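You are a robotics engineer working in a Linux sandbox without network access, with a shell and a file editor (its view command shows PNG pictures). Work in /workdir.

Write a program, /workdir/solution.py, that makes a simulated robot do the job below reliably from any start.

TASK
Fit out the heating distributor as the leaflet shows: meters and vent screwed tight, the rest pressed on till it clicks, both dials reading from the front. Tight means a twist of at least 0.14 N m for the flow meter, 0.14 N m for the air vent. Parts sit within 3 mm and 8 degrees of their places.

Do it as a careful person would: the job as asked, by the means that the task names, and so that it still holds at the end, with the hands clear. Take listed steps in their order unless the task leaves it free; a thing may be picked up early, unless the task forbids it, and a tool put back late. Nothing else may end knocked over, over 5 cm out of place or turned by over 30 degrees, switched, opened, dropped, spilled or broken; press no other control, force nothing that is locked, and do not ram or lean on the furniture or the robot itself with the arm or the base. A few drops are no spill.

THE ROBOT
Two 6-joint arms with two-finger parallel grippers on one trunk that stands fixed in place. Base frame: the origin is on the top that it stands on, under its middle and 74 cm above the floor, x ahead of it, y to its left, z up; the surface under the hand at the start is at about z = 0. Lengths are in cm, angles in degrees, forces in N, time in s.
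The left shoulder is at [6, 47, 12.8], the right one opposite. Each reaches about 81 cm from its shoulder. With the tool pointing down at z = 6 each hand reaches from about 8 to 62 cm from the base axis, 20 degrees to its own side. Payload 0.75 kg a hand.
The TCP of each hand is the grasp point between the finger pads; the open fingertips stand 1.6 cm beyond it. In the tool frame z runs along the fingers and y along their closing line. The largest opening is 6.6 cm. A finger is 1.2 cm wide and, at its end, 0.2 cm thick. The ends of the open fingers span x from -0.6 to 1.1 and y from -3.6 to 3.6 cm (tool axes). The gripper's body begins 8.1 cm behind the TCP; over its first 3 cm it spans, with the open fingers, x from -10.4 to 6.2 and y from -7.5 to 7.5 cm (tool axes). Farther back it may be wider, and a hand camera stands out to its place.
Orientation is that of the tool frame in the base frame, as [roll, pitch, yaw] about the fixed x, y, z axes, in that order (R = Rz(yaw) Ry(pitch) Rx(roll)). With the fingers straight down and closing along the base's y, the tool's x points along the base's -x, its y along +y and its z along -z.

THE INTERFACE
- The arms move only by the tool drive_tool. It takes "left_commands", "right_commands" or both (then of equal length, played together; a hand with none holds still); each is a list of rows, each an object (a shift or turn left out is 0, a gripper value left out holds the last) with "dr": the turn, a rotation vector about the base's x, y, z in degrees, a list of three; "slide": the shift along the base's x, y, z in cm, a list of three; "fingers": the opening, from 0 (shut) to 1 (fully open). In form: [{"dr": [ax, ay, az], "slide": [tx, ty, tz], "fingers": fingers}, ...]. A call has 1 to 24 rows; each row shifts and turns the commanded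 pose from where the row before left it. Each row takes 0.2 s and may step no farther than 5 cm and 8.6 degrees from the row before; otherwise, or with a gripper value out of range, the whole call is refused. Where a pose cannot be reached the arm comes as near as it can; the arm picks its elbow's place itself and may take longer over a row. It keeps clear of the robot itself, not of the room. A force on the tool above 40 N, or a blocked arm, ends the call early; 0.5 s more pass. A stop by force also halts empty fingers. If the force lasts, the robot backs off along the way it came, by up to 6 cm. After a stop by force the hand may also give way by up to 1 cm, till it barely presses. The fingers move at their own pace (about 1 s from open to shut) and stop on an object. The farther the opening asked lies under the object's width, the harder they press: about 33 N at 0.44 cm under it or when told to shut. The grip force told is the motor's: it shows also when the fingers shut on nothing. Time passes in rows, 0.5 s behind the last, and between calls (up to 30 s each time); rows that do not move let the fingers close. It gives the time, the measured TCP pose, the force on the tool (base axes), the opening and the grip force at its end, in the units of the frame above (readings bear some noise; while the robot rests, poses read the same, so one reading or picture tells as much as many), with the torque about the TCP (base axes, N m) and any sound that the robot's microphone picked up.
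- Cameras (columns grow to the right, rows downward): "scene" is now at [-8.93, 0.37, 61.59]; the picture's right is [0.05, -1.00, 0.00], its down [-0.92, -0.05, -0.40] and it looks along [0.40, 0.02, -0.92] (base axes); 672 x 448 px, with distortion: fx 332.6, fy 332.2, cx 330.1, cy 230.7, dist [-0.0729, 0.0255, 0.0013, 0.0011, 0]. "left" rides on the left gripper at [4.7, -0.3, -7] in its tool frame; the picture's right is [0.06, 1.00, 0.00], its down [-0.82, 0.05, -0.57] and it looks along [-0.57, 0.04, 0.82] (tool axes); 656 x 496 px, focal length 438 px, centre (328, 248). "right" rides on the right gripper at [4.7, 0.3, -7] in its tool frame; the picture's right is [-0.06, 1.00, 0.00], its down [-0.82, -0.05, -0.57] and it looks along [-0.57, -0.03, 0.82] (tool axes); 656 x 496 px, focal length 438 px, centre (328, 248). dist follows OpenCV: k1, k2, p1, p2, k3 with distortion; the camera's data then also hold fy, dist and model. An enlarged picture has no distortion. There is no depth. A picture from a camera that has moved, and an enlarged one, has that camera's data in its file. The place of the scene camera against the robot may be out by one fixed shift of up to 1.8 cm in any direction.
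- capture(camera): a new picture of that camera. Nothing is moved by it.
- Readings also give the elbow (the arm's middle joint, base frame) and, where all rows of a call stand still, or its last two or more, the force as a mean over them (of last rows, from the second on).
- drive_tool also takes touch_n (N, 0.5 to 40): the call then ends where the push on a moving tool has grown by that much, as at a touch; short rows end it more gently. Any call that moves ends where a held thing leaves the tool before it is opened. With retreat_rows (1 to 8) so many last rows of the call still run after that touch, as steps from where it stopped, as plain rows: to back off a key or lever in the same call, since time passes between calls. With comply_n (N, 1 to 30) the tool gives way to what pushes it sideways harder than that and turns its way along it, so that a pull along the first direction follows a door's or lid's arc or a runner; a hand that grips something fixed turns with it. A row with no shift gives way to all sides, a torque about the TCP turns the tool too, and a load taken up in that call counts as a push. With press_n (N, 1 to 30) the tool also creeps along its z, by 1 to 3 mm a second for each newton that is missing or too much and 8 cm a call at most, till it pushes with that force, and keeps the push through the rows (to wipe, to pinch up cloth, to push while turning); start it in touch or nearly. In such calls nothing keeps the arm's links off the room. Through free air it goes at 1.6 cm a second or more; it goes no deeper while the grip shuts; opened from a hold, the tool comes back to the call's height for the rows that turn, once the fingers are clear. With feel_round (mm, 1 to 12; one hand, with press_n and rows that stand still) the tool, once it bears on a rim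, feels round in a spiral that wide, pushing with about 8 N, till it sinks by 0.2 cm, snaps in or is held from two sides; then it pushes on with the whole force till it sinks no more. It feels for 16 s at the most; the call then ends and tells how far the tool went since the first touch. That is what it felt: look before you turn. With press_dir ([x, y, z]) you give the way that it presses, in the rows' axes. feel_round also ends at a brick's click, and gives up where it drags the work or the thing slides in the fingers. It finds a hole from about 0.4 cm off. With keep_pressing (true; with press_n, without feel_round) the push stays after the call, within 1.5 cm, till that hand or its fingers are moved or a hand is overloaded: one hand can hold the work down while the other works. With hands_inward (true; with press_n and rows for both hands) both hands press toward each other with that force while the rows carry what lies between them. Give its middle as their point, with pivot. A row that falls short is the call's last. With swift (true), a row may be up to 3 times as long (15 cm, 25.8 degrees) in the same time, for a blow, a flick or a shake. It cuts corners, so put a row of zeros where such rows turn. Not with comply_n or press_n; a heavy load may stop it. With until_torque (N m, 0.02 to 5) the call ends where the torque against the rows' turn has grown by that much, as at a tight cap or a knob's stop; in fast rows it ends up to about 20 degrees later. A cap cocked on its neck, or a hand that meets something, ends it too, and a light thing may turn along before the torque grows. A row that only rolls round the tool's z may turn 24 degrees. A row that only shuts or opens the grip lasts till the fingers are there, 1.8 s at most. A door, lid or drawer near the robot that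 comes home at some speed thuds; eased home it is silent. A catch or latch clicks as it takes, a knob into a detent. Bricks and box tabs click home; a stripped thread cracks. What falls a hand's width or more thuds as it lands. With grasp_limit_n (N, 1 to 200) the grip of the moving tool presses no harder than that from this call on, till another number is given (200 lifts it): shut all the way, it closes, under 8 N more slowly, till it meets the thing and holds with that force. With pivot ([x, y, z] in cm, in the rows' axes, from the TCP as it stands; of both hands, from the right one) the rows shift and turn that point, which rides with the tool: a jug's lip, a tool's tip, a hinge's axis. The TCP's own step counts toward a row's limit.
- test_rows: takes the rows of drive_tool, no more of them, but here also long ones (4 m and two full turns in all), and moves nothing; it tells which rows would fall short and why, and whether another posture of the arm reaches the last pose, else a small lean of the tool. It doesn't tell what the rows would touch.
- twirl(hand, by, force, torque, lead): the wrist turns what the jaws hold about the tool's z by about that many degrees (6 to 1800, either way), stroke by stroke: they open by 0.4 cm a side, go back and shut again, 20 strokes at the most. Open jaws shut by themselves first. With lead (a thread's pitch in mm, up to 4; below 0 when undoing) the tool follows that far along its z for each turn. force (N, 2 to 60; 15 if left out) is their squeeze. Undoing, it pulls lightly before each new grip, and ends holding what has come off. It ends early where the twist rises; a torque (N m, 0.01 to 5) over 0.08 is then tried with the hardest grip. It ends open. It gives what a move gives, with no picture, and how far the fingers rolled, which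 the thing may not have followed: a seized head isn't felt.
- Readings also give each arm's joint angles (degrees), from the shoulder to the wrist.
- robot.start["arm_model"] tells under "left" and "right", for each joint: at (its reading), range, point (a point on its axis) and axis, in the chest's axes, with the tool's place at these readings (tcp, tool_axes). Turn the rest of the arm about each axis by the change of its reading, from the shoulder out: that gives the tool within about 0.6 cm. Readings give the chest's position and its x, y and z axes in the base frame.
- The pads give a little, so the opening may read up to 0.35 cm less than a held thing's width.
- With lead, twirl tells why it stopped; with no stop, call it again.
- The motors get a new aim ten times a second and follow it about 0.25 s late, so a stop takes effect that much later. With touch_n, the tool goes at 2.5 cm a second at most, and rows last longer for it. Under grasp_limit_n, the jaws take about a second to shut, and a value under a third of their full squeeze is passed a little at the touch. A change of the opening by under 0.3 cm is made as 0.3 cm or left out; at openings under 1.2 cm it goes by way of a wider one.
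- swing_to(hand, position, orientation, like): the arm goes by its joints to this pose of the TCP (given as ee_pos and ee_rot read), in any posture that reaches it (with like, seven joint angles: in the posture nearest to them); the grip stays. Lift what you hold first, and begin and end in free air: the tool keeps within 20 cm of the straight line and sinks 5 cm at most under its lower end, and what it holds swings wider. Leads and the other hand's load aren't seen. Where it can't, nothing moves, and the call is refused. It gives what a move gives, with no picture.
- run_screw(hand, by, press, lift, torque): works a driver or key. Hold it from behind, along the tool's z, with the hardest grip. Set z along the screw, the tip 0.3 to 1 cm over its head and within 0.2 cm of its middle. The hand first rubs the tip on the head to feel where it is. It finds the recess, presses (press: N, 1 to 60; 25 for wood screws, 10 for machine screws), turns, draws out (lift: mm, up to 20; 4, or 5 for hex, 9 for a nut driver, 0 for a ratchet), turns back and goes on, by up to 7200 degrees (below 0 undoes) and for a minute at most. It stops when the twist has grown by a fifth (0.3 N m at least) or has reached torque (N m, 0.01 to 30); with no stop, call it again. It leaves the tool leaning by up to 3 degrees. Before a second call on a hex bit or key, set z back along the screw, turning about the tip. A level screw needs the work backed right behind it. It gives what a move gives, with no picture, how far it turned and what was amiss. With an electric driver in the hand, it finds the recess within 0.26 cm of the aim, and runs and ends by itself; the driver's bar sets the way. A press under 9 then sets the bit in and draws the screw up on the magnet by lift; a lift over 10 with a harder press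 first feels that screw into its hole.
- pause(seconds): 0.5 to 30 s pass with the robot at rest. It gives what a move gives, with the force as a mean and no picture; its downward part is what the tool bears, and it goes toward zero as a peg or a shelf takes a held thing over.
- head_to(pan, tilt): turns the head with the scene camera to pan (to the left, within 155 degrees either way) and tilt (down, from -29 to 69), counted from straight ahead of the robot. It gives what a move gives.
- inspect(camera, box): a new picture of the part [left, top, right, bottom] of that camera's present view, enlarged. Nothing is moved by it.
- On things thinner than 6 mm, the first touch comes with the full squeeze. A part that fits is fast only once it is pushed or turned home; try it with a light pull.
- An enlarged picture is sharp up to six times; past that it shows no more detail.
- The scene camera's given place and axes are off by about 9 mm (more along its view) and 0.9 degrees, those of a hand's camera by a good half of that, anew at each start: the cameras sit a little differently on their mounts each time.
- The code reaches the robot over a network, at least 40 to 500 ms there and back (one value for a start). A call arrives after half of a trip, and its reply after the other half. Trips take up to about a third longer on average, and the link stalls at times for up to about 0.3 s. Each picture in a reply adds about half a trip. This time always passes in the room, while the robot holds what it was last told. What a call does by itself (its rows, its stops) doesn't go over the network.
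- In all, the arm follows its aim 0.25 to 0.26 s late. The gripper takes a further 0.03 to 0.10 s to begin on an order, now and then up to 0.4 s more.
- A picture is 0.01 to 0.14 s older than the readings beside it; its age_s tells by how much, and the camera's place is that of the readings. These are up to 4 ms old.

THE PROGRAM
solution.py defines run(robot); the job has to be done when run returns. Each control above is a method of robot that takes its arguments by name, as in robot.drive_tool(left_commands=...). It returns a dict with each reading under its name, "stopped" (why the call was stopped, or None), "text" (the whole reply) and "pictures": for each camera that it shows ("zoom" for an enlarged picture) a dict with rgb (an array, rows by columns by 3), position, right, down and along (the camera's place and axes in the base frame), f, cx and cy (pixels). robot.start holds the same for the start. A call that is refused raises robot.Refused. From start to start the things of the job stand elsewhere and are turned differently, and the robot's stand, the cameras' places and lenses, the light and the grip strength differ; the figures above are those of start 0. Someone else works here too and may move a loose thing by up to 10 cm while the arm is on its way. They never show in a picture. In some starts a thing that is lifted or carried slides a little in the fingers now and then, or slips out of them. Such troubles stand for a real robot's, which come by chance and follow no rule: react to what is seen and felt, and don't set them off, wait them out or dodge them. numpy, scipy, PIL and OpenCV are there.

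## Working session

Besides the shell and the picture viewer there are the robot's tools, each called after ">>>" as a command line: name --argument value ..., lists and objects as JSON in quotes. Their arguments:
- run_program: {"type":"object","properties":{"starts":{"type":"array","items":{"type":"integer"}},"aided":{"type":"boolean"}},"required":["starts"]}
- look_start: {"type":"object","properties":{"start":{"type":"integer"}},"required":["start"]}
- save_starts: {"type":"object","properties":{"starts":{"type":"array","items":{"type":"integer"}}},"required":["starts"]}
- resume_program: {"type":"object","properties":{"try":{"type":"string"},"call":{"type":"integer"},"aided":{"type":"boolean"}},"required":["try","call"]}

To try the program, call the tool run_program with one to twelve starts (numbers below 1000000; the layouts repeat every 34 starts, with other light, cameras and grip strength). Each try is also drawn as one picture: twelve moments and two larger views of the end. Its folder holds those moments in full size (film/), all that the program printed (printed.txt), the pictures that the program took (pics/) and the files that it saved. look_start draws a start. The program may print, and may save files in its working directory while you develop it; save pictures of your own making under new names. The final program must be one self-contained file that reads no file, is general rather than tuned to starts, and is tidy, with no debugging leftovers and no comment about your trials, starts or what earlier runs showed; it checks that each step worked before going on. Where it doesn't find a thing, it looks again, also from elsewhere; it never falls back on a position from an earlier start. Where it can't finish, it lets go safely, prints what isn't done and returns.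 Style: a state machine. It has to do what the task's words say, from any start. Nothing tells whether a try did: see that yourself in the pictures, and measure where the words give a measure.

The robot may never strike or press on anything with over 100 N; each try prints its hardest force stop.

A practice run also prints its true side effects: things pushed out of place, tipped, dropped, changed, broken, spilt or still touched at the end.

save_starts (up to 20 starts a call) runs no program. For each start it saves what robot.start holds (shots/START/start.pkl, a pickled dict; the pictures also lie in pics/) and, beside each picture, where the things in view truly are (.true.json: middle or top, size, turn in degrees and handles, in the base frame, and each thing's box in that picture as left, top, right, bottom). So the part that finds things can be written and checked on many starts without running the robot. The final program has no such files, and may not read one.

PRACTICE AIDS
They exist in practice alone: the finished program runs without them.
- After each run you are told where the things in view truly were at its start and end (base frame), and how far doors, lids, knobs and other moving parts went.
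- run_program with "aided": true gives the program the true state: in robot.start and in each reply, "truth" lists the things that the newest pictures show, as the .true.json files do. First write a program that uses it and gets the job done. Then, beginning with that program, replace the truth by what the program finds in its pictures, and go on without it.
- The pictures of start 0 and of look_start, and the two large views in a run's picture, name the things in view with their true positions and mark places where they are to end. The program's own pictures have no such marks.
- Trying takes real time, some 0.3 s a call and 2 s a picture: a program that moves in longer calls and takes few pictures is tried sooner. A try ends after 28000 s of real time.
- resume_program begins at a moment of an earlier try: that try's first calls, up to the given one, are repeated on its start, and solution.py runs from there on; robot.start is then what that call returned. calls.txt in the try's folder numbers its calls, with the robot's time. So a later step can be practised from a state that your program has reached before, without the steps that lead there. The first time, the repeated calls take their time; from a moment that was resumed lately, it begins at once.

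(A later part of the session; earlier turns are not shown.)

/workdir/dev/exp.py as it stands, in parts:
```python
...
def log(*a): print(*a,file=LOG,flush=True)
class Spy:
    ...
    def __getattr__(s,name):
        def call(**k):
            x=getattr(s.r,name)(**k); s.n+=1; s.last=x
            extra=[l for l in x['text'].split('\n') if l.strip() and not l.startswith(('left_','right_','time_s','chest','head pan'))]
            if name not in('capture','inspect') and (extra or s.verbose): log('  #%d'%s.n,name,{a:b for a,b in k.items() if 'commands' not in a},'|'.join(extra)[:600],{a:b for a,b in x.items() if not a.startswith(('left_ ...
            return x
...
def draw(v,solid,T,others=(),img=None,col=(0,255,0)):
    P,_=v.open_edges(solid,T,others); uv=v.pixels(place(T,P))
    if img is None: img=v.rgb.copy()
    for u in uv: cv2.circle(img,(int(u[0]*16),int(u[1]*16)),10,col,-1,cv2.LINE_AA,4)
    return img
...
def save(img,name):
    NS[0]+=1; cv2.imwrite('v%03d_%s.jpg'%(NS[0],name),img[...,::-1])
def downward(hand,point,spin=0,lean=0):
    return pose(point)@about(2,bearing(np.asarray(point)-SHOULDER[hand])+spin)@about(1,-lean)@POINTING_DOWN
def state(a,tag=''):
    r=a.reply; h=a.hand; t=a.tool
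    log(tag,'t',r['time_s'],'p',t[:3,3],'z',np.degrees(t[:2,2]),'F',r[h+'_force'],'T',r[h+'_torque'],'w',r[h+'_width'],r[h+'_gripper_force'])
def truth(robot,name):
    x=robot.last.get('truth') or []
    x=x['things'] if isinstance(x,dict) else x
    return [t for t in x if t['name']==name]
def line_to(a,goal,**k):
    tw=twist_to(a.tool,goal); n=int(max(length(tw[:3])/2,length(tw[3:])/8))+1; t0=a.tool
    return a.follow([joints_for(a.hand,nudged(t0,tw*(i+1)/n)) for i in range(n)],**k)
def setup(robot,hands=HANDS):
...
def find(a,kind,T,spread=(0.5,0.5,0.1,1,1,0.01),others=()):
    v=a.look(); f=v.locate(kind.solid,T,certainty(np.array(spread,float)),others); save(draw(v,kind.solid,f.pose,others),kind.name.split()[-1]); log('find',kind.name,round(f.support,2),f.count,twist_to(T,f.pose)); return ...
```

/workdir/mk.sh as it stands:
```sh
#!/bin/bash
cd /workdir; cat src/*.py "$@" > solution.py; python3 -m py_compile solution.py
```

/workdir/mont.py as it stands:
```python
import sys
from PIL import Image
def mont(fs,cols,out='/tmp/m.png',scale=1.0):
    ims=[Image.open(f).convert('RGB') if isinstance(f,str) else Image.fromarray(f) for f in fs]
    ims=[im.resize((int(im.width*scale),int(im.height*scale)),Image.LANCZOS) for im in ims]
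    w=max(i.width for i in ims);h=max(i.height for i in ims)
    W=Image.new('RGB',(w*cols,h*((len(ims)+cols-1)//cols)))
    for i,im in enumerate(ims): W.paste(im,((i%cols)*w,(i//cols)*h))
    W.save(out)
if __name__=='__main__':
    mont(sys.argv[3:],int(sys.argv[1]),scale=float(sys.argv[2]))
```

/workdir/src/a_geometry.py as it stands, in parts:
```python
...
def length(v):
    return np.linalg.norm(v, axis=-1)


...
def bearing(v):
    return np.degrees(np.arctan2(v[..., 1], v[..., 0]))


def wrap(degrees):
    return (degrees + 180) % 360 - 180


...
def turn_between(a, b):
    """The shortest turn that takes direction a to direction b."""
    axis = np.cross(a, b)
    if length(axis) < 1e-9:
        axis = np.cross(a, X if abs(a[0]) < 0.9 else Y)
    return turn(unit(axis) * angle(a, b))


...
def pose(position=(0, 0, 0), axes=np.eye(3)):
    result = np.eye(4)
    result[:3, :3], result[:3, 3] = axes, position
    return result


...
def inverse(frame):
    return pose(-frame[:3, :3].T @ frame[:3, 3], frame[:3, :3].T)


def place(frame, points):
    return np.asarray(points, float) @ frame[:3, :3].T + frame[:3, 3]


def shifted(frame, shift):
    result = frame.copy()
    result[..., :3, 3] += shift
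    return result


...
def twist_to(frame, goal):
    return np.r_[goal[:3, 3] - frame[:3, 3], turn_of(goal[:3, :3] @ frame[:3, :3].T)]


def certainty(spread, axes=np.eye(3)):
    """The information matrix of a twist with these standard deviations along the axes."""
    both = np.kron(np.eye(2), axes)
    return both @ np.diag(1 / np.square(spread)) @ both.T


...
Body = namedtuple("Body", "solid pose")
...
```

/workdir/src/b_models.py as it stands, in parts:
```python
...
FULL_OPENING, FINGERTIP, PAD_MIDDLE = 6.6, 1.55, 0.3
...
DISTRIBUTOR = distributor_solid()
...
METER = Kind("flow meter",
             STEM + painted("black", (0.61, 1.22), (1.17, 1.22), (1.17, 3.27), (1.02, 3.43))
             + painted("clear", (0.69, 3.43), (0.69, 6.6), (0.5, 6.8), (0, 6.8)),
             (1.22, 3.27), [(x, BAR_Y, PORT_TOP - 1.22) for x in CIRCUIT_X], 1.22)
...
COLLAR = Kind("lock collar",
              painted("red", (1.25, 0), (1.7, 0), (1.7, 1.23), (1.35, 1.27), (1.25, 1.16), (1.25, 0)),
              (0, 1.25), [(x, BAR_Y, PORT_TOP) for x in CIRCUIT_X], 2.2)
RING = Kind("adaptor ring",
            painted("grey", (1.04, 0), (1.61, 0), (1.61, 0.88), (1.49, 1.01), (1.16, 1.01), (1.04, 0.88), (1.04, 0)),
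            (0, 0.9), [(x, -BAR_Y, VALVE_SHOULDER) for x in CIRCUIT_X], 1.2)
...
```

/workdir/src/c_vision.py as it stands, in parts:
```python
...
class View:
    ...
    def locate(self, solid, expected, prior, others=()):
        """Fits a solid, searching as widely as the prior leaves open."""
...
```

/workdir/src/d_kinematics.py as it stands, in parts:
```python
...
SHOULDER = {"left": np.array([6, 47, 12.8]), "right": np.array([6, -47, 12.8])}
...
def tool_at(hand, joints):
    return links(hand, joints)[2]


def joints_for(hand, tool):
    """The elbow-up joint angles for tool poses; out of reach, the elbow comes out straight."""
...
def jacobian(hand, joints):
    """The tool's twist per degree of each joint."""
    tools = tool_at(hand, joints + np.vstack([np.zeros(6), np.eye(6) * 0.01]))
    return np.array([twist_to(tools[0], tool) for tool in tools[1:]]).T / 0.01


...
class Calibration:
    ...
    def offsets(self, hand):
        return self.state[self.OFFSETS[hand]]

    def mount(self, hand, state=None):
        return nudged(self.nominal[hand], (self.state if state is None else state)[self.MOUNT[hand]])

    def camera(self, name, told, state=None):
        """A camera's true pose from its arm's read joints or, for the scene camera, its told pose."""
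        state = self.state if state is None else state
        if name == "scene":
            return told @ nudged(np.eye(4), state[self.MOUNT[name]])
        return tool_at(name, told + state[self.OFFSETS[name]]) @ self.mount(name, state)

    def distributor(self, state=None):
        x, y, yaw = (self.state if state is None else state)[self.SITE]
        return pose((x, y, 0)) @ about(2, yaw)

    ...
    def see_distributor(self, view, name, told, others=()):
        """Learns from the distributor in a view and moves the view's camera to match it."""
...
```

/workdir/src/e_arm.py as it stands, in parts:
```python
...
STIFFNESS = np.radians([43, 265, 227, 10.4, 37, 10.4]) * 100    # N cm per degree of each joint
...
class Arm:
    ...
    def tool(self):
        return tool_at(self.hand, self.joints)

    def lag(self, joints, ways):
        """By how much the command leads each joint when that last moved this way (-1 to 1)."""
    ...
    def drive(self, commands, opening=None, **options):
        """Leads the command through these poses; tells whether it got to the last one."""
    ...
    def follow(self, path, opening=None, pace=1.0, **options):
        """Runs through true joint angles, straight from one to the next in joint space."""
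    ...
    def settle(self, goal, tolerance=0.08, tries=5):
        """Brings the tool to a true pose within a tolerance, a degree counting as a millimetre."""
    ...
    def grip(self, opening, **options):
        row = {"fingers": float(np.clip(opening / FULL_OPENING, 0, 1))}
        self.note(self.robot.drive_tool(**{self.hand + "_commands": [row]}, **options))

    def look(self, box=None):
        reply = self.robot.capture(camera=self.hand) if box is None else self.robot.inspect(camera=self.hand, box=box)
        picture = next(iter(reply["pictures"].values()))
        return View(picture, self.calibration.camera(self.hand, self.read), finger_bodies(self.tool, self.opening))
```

```bash
cd /workdir && cat runs/012_start0/log.txt; python3 mont.py 4 0.7 runs/012_start0/v*.jpg
```

```text
  #1 drive_tool {} left joints allow a turn about the tool's z of: [170.0, -170.0] {"left joints allow a turn about the tool's z of": [170.0, -170.0]}
left 0.82
  #3 drive_tool {} left joints allow a turn about the tool's z of: [210.0, -130.0] {"left joints allow a turn about the tool's z of": [210.0, -130.0]}
left 0.82
  #5 drive_tool {} left joints allow a turn about the tool's z of: [120.0, -220.0] {"left joints allow a turn about the tool's z of": [120.0, -220.0]}
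left 0.82
  #7 drive_tool {} left joints allow a turn about the tool's z of: [170.0, -170.0] {"left joints allow a turn about the tool's z of": [170.0, -170.0]}
left 0.79
  #9 drive_tool {} left joints allow a turn about the tool's z of: [170.0, -170.0] {"left joints allow a turn about the tool's z of": [170.0, -170.0]}
[  0.28  -0.14   0.06  -1.21   0.3    0.79   0.     0.     0.     0.     0.     0.     0.16  -0.1   -0.65   0.12   0.16  -0.29   0.31  -0.13   0.49   0.15  -0.07   0.28
   0.     0.     0.     0.     0.     0.    29.96   5.97 -90.64]
  #10 drive_tool {} left joints allow a turn about the tool's z of: [170.0, -170.0] {"left joints allow a turn about the tool's z of": [170.0, -170.0]}
find flow meter 0.71 292 [-0.09 -0.04  0.03  0.33 -0.16 -0.  ]
  #12 drive_tool {} left joints allow a turn about the tool's z of: [170.0, -170.0] {"left joints allow a turn about the tool's z of": [170.0, -170.0]}
hover t 16.0 p [41.14 38.07  7.86] z [-0.02  0.04] F [2.3, -0.1, 6.2] T [0.0, 0.26, 0.01] w 4.0 0.1
find flow meter 0.69 292 [-0.11 -0.01  0.05 -0.09 -0.12 -0.  ]
  #14 drive_tool {} left joints allow a turn about the tool's z of: [170.0, -170.0] {"left joints allow a turn about the tool's z of": [170.0, -170.0]}
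err [-0.09 -0.    0.02 -0.13 -0.21 -0.25]
  #15 drive_tool {} left joints allow a turn about the tool's z of: [170.0, -170.0] {"left joints allow a turn about the tool's z of": [170.0, -170.0]}
err [ 0.01  0.02 -0.01  0.17  0.25  0.31]
err [ 0.01  0.02 -0.01  0.17  0.25  0.31]
at t 18.0 p [40.89 38.    4.94] z [ 0.25 -0.17] F [1.6, -1.7, 5.6] T [0.15, 0.26, -0.03] w 4.0 0.1
  #16 drive_tool {} left joints allow a turn about the tool's z of: [170.0, -170.0] {"left joints allow a turn about the tool's z of": [170.0, -170.0]}
shut t 19.0 p [40.89 38.01  4.9 ] z [ 0.24 -0.17] F [0.3, -0.7, 6.3] T [0.03, 0.13, -0.04] w 2.25 33.0
  #17 drive_tool {} left joints allow a turn about the tool's z of: [170.0, -170.0] {"left joints allow a turn about the tool's z of": [170.0, -170.0]}
lifted t 20.0 p [40.79 38.12  7.83] z [0.08 0.01] F [-1.4, 0.1, -8.9] T [-0.13, -0.25, 0.04] w 2.25 32.7
find flow meter 0.66 289 [ 0.02  0.01  0.02 -0.02 -0.22  0.  ]
[[-0.97  0.25  0.    0.09]
 [ 0.25  0.97 -0.01  0.03]
 [-0.   -0.01 -1.    3.4 ]
 [ 0.    0.    0.    1.  ]]
  #19 drive_tool {} left joints allow a turn about the tool's z of: [170.0, -170.0] {"left joints allow a turn about the tool's z of": [170.0, -170.0]}
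  #20 drive_tool {} left joints allow a turn about the tool's z of: [170.0, -170.0] {"left joints allow a turn about the tool's z of": [170.0, -170.0]}
  #21 drive_tool {} left joints allow a turn about the tool's z of: [170.0, -170.0] {"left joints allow a turn about the tool's z of": [170.0, -170.0]}
err [-0.08  0.09 -0.1  -0.15 -0.07  0.2 ]
0.802103228205504
hold change [ 0.01 -0.01  0.    0.12  0.05  0.  ]
  #23 drive_tool {} left joints allow a turn about the tool's z of: [170.0, -170.0] {"left joints allow a turn about the tool's z of": [170.0, -170.0]}
err [ 0.    0.07 -0.02  0.07  0.38  0.35]
  #24 drive_tool {} left joints allow a turn about the tool's z of: [170.0, -170.0] {"left joints allow a turn about the tool's z of": [170.0, -170.0]}
down t 26.9 p [33.77 12.82 12.6 ] z [ 0.19 -0.33] F [11.5, -13.8, 1.6] T [0.28, 0.18, -0.01] w 2.25 33.1
   part rel seat [ 0.03 -0.07  1.33]
  #25 drive_tool {} left joints allow a turn about the tool's z of: [170.0, -170.0] {"left joints allow a turn about the tool's z of": [170.0, -170.0]}
down t 27.6 p [33.78 12.81 12.4 ] z [ 0.39 -0.56] F [10.6, -12.9, 1.6] T [0.26, 0.21, -0.01] w 2.25 33.5
   part rel seat [ 0.05 -0.09  1.13]
  #26 drive_tool {} left joints allow a turn about the tool's z of: [170.0, -170.0] {"left joints allow a turn about the tool's z of": [170.0, -170.0]}
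down t 28.4 p [33.72 12.86 12.11] z [ 0.39 -0.56] F [10.1, -12.4, 2.4] T [0.28, 0.18, -0.01] w 2.25 32.4
   part rel seat [-0.01 -0.04  0.84]
  #27 drive_tool {} left joints allow a turn about the tool's z of: [170.0, -170.0] {"left joints allow a turn about the tool's z of": [170.0, -170.0]}
down t 29.2 p [33.68 12.89 11.81] z [ 0.46 -0.63] F [9.3, -10.1, 2.1] T [0.21, 0.36, 0.01] w 2.25 33.3
   part rel seat [-0.04 -0.02  0.54]
  #28 drive_tool {} left joints allow a turn about the tool's z of: [170.0, -170.0] {"left joints allow a turn about the tool's z of": [170.0, -170.0]}
down t 30.0 p [33.68 12.89 11.8 ] z [ 0.58 -0.79] F [9.8, -10.5, 7.3] T [0.35, 0.42, 0.01] w 2.25 33.0
   part rel seat [-0.03 -0.02  0.53]
[{'name': 'flow meter', 'centre': [41.0, 43.7, 4.8], 'size': [2.4, 2.4, 6.8], 'yaw': -91.0, 'tilt': 0, 'foot_top_z': [1.4, 8.2]}, {'name': 'flow meter', 'centre': [33.8, 13.1, 11.7], 'size': [2.4, 2.4, 6.8], 'yaw': -127.0, 'tilt': 0, 'foot_top_z': [8.3, 15.1]}, {'name': 'flow meter', 'centre': [40.9, 32.5, 4.8], 'size': [2.4, 2.4, 6.8], 'yaw': -91.0, 'tilt': 0, 'foot_top_z': [1.4, 8.2]}, {'name': 'flow meter', 'centre': [41.9, 23.1, 2.4], 'size': [2.4, 2.4, 6.8], 'yaw': -77.0, 'tilt': 90, 'foot_top_z': [0.9, 3.9]}]
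  #30 twirl {'hand': 'left', 'by': 360, 'force': 15, 'torque': 0.16, 'lead': 1.5} fingers rolled: 153.0|strokes: 5|stopped: the arm has no room for the strokes {'fingers rolled': 153.0, 'strokes': 5}
twirl t 57.2 p [33.65 12.88 11.81] z [ 1.53 -0.22] F [4.3, -2.1, 1.9] T [0.1, 0.48, 0.02] w 2.27 16.1
[([41.0, 43.7, 4.8], -91.0, 0), ([33.8, 13.1, 11.6], 81.0, 0), ([40.9, 32.5, 4.8], -91.0, 0), ([41.9, 23.1, 2.4], -77.0, 90), ([30.1, 6.0, 5.5], -91.0, 0)]
  #32 twirl {'hand': 'left', 'by': 360, 'force': 15, 'torque': 0.16, 'lead': 1.5} fingers rolled: 3.0|strokes: 3|stopped: the arm has no room for the strokes {'fingers rolled': 3.0, 'strokes': 3}
twirl t 81.5 p [33.73 12.86 11.87] z [ 1.64 -0.28] F [-0.3, 1.4, 0.7] T [-0.03, -0.17, 0.03] w 2.27 16.1
[([41.0, 43.7, 4.8], -91.0, 0), ([33.8, 13.1, 11.6], 80.0, 0), ([40.9, 32.5, 4.8], -91.0, 0), ([41.9, 23.1, 2.4], -77.0, 90), ([30.1, 6.0, 5.5], -91.0, 0)]
  #34 twirl {'hand': 'left', 'by': 360, 'force': 15, 'torque': 0.16, 'lead': 1.5} stopped: the force on the tool changed by as much as was asked; the commanded pose is now the measured one|fingers rolled: 111.0|strokes: 4 {'fingers rolled': 111.0, 'strokes': 4}
twirl t 159.0 p [33.76 12.68 13.32] z [1.33 0.68] F [-2.0, 0.4, -3.3] T [-0.15, -0.26, 0.0] w 6.55 0.1
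[([41.0, 43.7, 4.8], -91.0, 0), ([33.8, 13.1, 11.6], -31.0, 0), ([40.9, 32.5, 4.8], -91.0, 0), ([41.9, 23.1, 2.4], -77.0, 90), ([30.1, 5.9, 5.5], -91.0, 0)]
```

View /tmp/m.png

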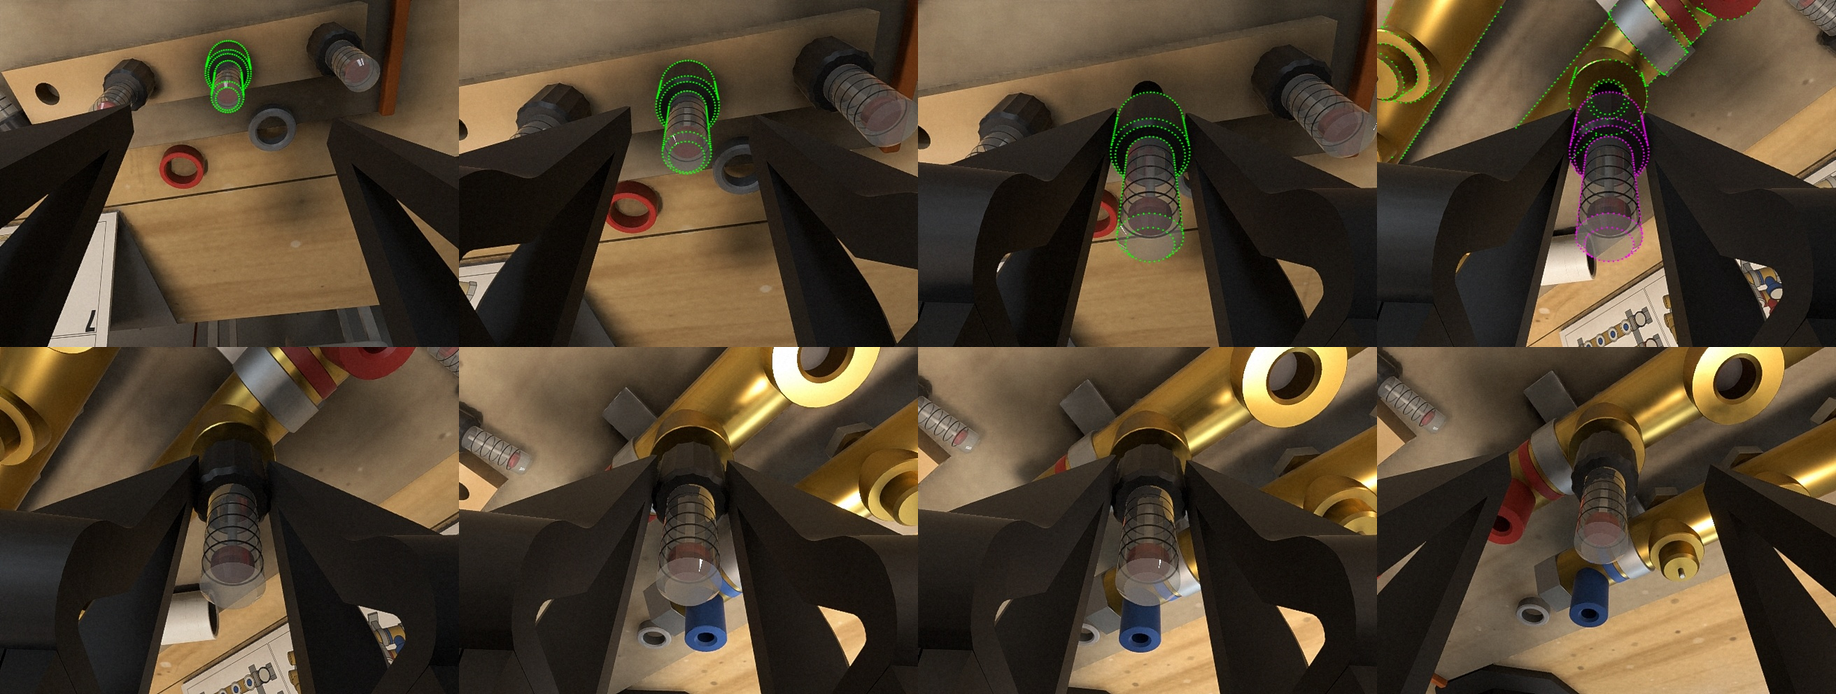

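```bash
cd /workdir && python3 - <<'E'
s=open('dev/exp.py').read()
s=s.replace("'chest','head pan'))]","'chest','head pan','left joints','right joints'))]").replace(",{a:b for a,b in x.items() if not a.startswith(('left_','right_','time_s','chest','head pan','pictures','text','truth','stopped'))})",",{a:b for a,b in x.items() if not a.startswith(('left','right','time_s','chest','head pan','pictures','text','truth','stopped'))})")
s+='''
def pick(a,kind,T,height,spin=0,lean=0,limit=200):
    h=a.hand
    def grasp(T): return downward(h,T[:3,3]+Z*(height+(FINGERTIP if lean==0 else 1.0)*np.cos(np.radians(lean))),spin,lean)@pose([-0.15,0,0 if lean==0 else 0])
    def g_(T):
        g=downward(h,T[:3,3]+Z*height,spin,lean); return g@pose([-0.15,0,-FINGERTIP])
    a.follow([joints_for(h,shifted(g_(T),Z*12))]); line_to(a,shifted(g_(T),Z*7),opening=min(6.6,2*kind.radius+1.6)); T=find(a,kind,T)
    line_to(a,shifted(g_(T),Z*3)); T=find(a,kind,T,(0.2,0.2,0.1,1,1,0.01)); g=g_(T); line_to(a,shifted(g,Z*0.8)); line_to(a,g); a.settle(g); log('err',twist_to(a.tool,g))
    a.grip(0,grasp_limit_n=limit); state(a,'shut'); hold=inverse(a.tool)@T
    line_to(a,shifted(g,Z*3)); hold=inverse(a.tool)@find(a,kind,a.tool@hold,(0.2,0.2,0.2,3,3,0.01)); line_to(a,shifted(g,Z*17)); return hold
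def offer(a,kind,seat,hold,spin=0,lean=0,high=7,others=()):
    h=a.hand; cal=a.calibration
    def above(z):
        S=place(cal.distributor(),kind.seats[seat])+Z*z
        g=downward(h,S,spin,lean); P=g@hold; g=pose(axes=turn_between(P[:3,2],Z))@g; return shifted(g,S-(g@hold)[:3,3])
    a.follow([joints_for(h,above(high))]); line_to(a,above(kind.entry+1.0))
    v=a.look(); f=cal.see_distributor(v,h,a.read,[Body(kind.solid,a.tool@hold),*others]); f2=v.locate(kind.solid,v.camera@inverse(cal.mount(h))@hold,certainty(np.array([0.1,0.1,0.1,2,2,0.01])))
    save(draw(v,kind.solid,f2.pose,img=draw(v,DISTRIBUTOR,cal.distributor(),[Body(kind.solid,a.tool@hold),*others]),col=(255,0,255)),'over'); h2=cal.mount(h)@inverse(v.camera)@f2.pose; log('D',f and round(f.support,2),'hold change',twist_to(hold,h2)); hold=h2
    a.settle(above(kind.entry+0.3)); log('err',twist_to(a.tool,above(kind.entry+0.3)))
    return hold,above
def rel(a,kind,seat,hold):
    P=a.tool@hold; return np.r_[P[:3,3]-place(a.calibration.distributor(),kind.seats[seat]),np.degrees(P[:2,2])]
def seen(a,kind,seat,T,others=()):
    v=a.look(); f=a.calibration.see_distributor(v,a.hand,a.read,[Body(kind.solid,T),*others]); f2=v.locate(kind.solid,T,certainty(np.array([0.15,0.15,0.3,3,3,0.01])),[Body(DISTRIBUTOR,a.calibration.distributor())]); save(draw(v,kind.solid,f2.pose),'seen')
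    log('   SEEN',round(f2.support,2),f2.pose[:3,3]-place(a.calibration.distributor(),kind.seats[seat]),np.degrees(f2.pose[:2,2]),'D',a.calibration.state[30:])
def near(robot,name,p):
    L=truth(robot,name)
    if L: t=min(L,key=lambda t:length(np.array(t['centre'][:2])-p[:2])); return t['centre'],t['yaw'],t['tilt'],t['foot_top_z']
def push(a,goal,force,point=None):
    q=joints_for(a.hand,goal)-a.calibration.offsets(a.hand); J=jacobian(a.hand,q); F=-Z*force
    M=np.zeros(3) if point is None else np.cross(point-goal[:3,3],F)
    tau=np.degrees(J[:3].T@F)+J[3:].T@M; dq=tau/STIFFNESS
    c=tool_at(a.hand,q+a.lag(q,np.clip(dq/0.2,-1,1))+dq); log('   push',force,twist_to(goal,c)); return a.drive([c])
'''
open('dev/exp.py','w').write(s)
E
cat > dev/x2.py <<'E'
def screw(a,kind,seat,robot,limit,height):
    h=a.hand; cal=a.calibration; S=place(cal.distributor(),kind.seats[seat])
    def at(spin,dz): return downward(h,S+Z*(height+dz+FINGERTIP),spin)
    spin=0; sink=0.45
    for k in range(6):
        for s0 in np.arange(spin,-150,-50):
            a.follow([joints_for(h,at(s0-25,sink-0.1)),joints_for(h,at(s0-50,sink-0.1))],until_torque=0.22); state(a,'turn %d'%(s0-50)); log('      ',a.tool[:3,3]-S,near(robot,kind.name,S),a.reply['stopped'])
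            if a.reply['stopped']: break
        seen(a,kind,seat,pose(S+Z*sink))
        stopped=a.reply['stopped']; cur=wrap(bearing(-a.tool[:3,0])-bearing(S-SHOULDER[h]))
        a.grip(2*kind.radius+0.6); sink=max(0,sink-0.1)
        if stopped: return
        a.follow([joints_for(h,at(s,sink)) for s in np.linspace(cur,150,8)[1:]]); a.settle(at(150,sink)); a.grip(0,grasp_limit_n=limit); spin=150; state(a,'regrip')
def run(robot):
    robot,cal,arms=setup(robot,['left']); a=arms['left']; h='left'
    st=lambda n:[t for t in robot.start['truth'] if t['name']==n and t['tilt']<5]
    M=st('flow meter'); placed=[]
    for i in (0,1):
        hold=pick(a,METER,pose([*M[i+1]['centre'][:2],1.4]),2.1); hold,above=offer(a,METER,i,hold,others=placed)
        line_to(a,above(0.3)); log('rel',rel(a,METER,i,hold))
        screw(a,METER,i,robot,(15,200)[i],2.1); placed.append(Body(METER.solid,pose(place(cal.distributor(),METER.seats[i]))))
        line_to(a,shifted(a.tool,Z*7)); a.follow([joints_for(h,downward(h,[28,32,22]))])
    for kind,i,t,hh in ((COLLAR,0,st('lock collar')[0],0.25),(RING,0,st('adaptor ring')[3],0.2)):
        hold=pick(a,kind,pose([*t['centre'][:2],t['foot_top_z'][0]]),hh); hold,above=offer(a,kind,i,hold,high=8,others=placed)
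        for z in np.arange(kind.entry-0.3,0,-0.4):
            line_to(a,above(z)); state(a,'down'); log('   rel',z,rel(a,kind,i,hold))
        for F in (3,6,10,14,18,24):
            push(a,above(0),F); state(a,'push'); log('   rel',rel(a,kind,i,hold),near(robot,kind.name,above(0)[:3,3]))
        seen(a,kind,i,a.tool@hold); push(a,above(0),0); a.grip(2*kind.radius+0.8); line_to(a,shifted(a.tool,Z*7)); seen(a,kind,i,pose(place(cal.distributor(),kind.seats[i]))); a.follow([joints_for(h,downward(h,[28,32,22]))])
E
./mk.sh dev/exp.py dev/x2.py
```

```text
(no output)
```

>>> run_program --starts '[0]' --aided true

```text
start 0: the program ran to its end; ended at 421 s after 270 calls; force stops 5, the hardest at 44 N; side effects: none; picture: runs/013_start0/film.png
truly, at the start (base frame, cm): heating distributor middle [30.1, 6.0, 5.5], turned -91.0 degrees; flow meter middle [41.0, 43.7, 4.8], turned -91.0 degrees; flow meter middle [41.0, 38.1, 4.8], turned -91.0 degrees; flow meter middle [40.9, 32.5, 4.8], turned -91.0 degrees; flow meter middle [41.8, 23.5, 2.4], turned -156.0 degrees; air vent middle [40.2, -32.0, 5.2], turned -91.0 degrees; lock collar middle [34.2, 28.8, 1.9], turned -91.0 degrees; lock collar middle [34.4, 37.7, 1.9], turned -168.0 degrees; lock collar middle [48.7, 33.0, 0.7], turned -121.0 degrees; lock collar middle [26.7, 37.5, 1.9], turned 94.0 degrees; adaptor ring middle [46.0, 40.2, 1.8], turned -30.0 degrees; adaptor ring middle [28.6, 45.9, 1.8], turned -29.0 degrees; adaptor ring middle [22.8, 45.6, 1.8], turned 105.0 degrees; adaptor ring middle [21.8, 29.4, 1.8], turned -26.0 degrees; actuator head middle [42.0, -1.6, 3.2], turned 43.0 degrees; actuator head middle [31.1, -26.1, 3.2], turned -117.0 degrees
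truly, at the end (base frame, cm): heating distributor middle [30.1, 6.0, 5.5], turned -90.0 degrees; flow meter middle [41.1, 43.7, 4.8], turned -91.0 degrees; flow meter middle [33.7, 13.2, 11.2], turned -127.0 degrees; flow meter middle [33.7, 7.7, 11.2], turned -124.0 degrees; flow meter middle [41.9, 23.0, 2.4], turned -77.0 degrees; air vent middle [40.2, -32.0, 5.2], turned -91.0 degrees; lock collar middle [33.7, 13.2, 9.7], turned -105.0 degrees; lock collar middle [34.4, 37.6, 1.9], turned -168.0 degrees; lock collar middle [48.7, 33.0, 0.7], turned -121.0 degrees; lock collar middle [26.7, 37.4, 1.9], turned 94.0 degrees; adaptor ring middle [46.1, 40.1, 1.8], turned -30.0 degrees; adaptor ring middle [28.6, 45.8, 1.8], turned -29.0 degrees; adaptor ring middle [22.8, 45.6, 1.8], turned 105.0 degrees; adaptor ring middle [22.5, 38.2, 1.8], turned -21.0 degrees; actuator head middle [42.3, -1.9, 3.2], turned -40.0 degrees; actuator head middle [31.5, -26.4, 3.2], turned -34.0 degrees
```

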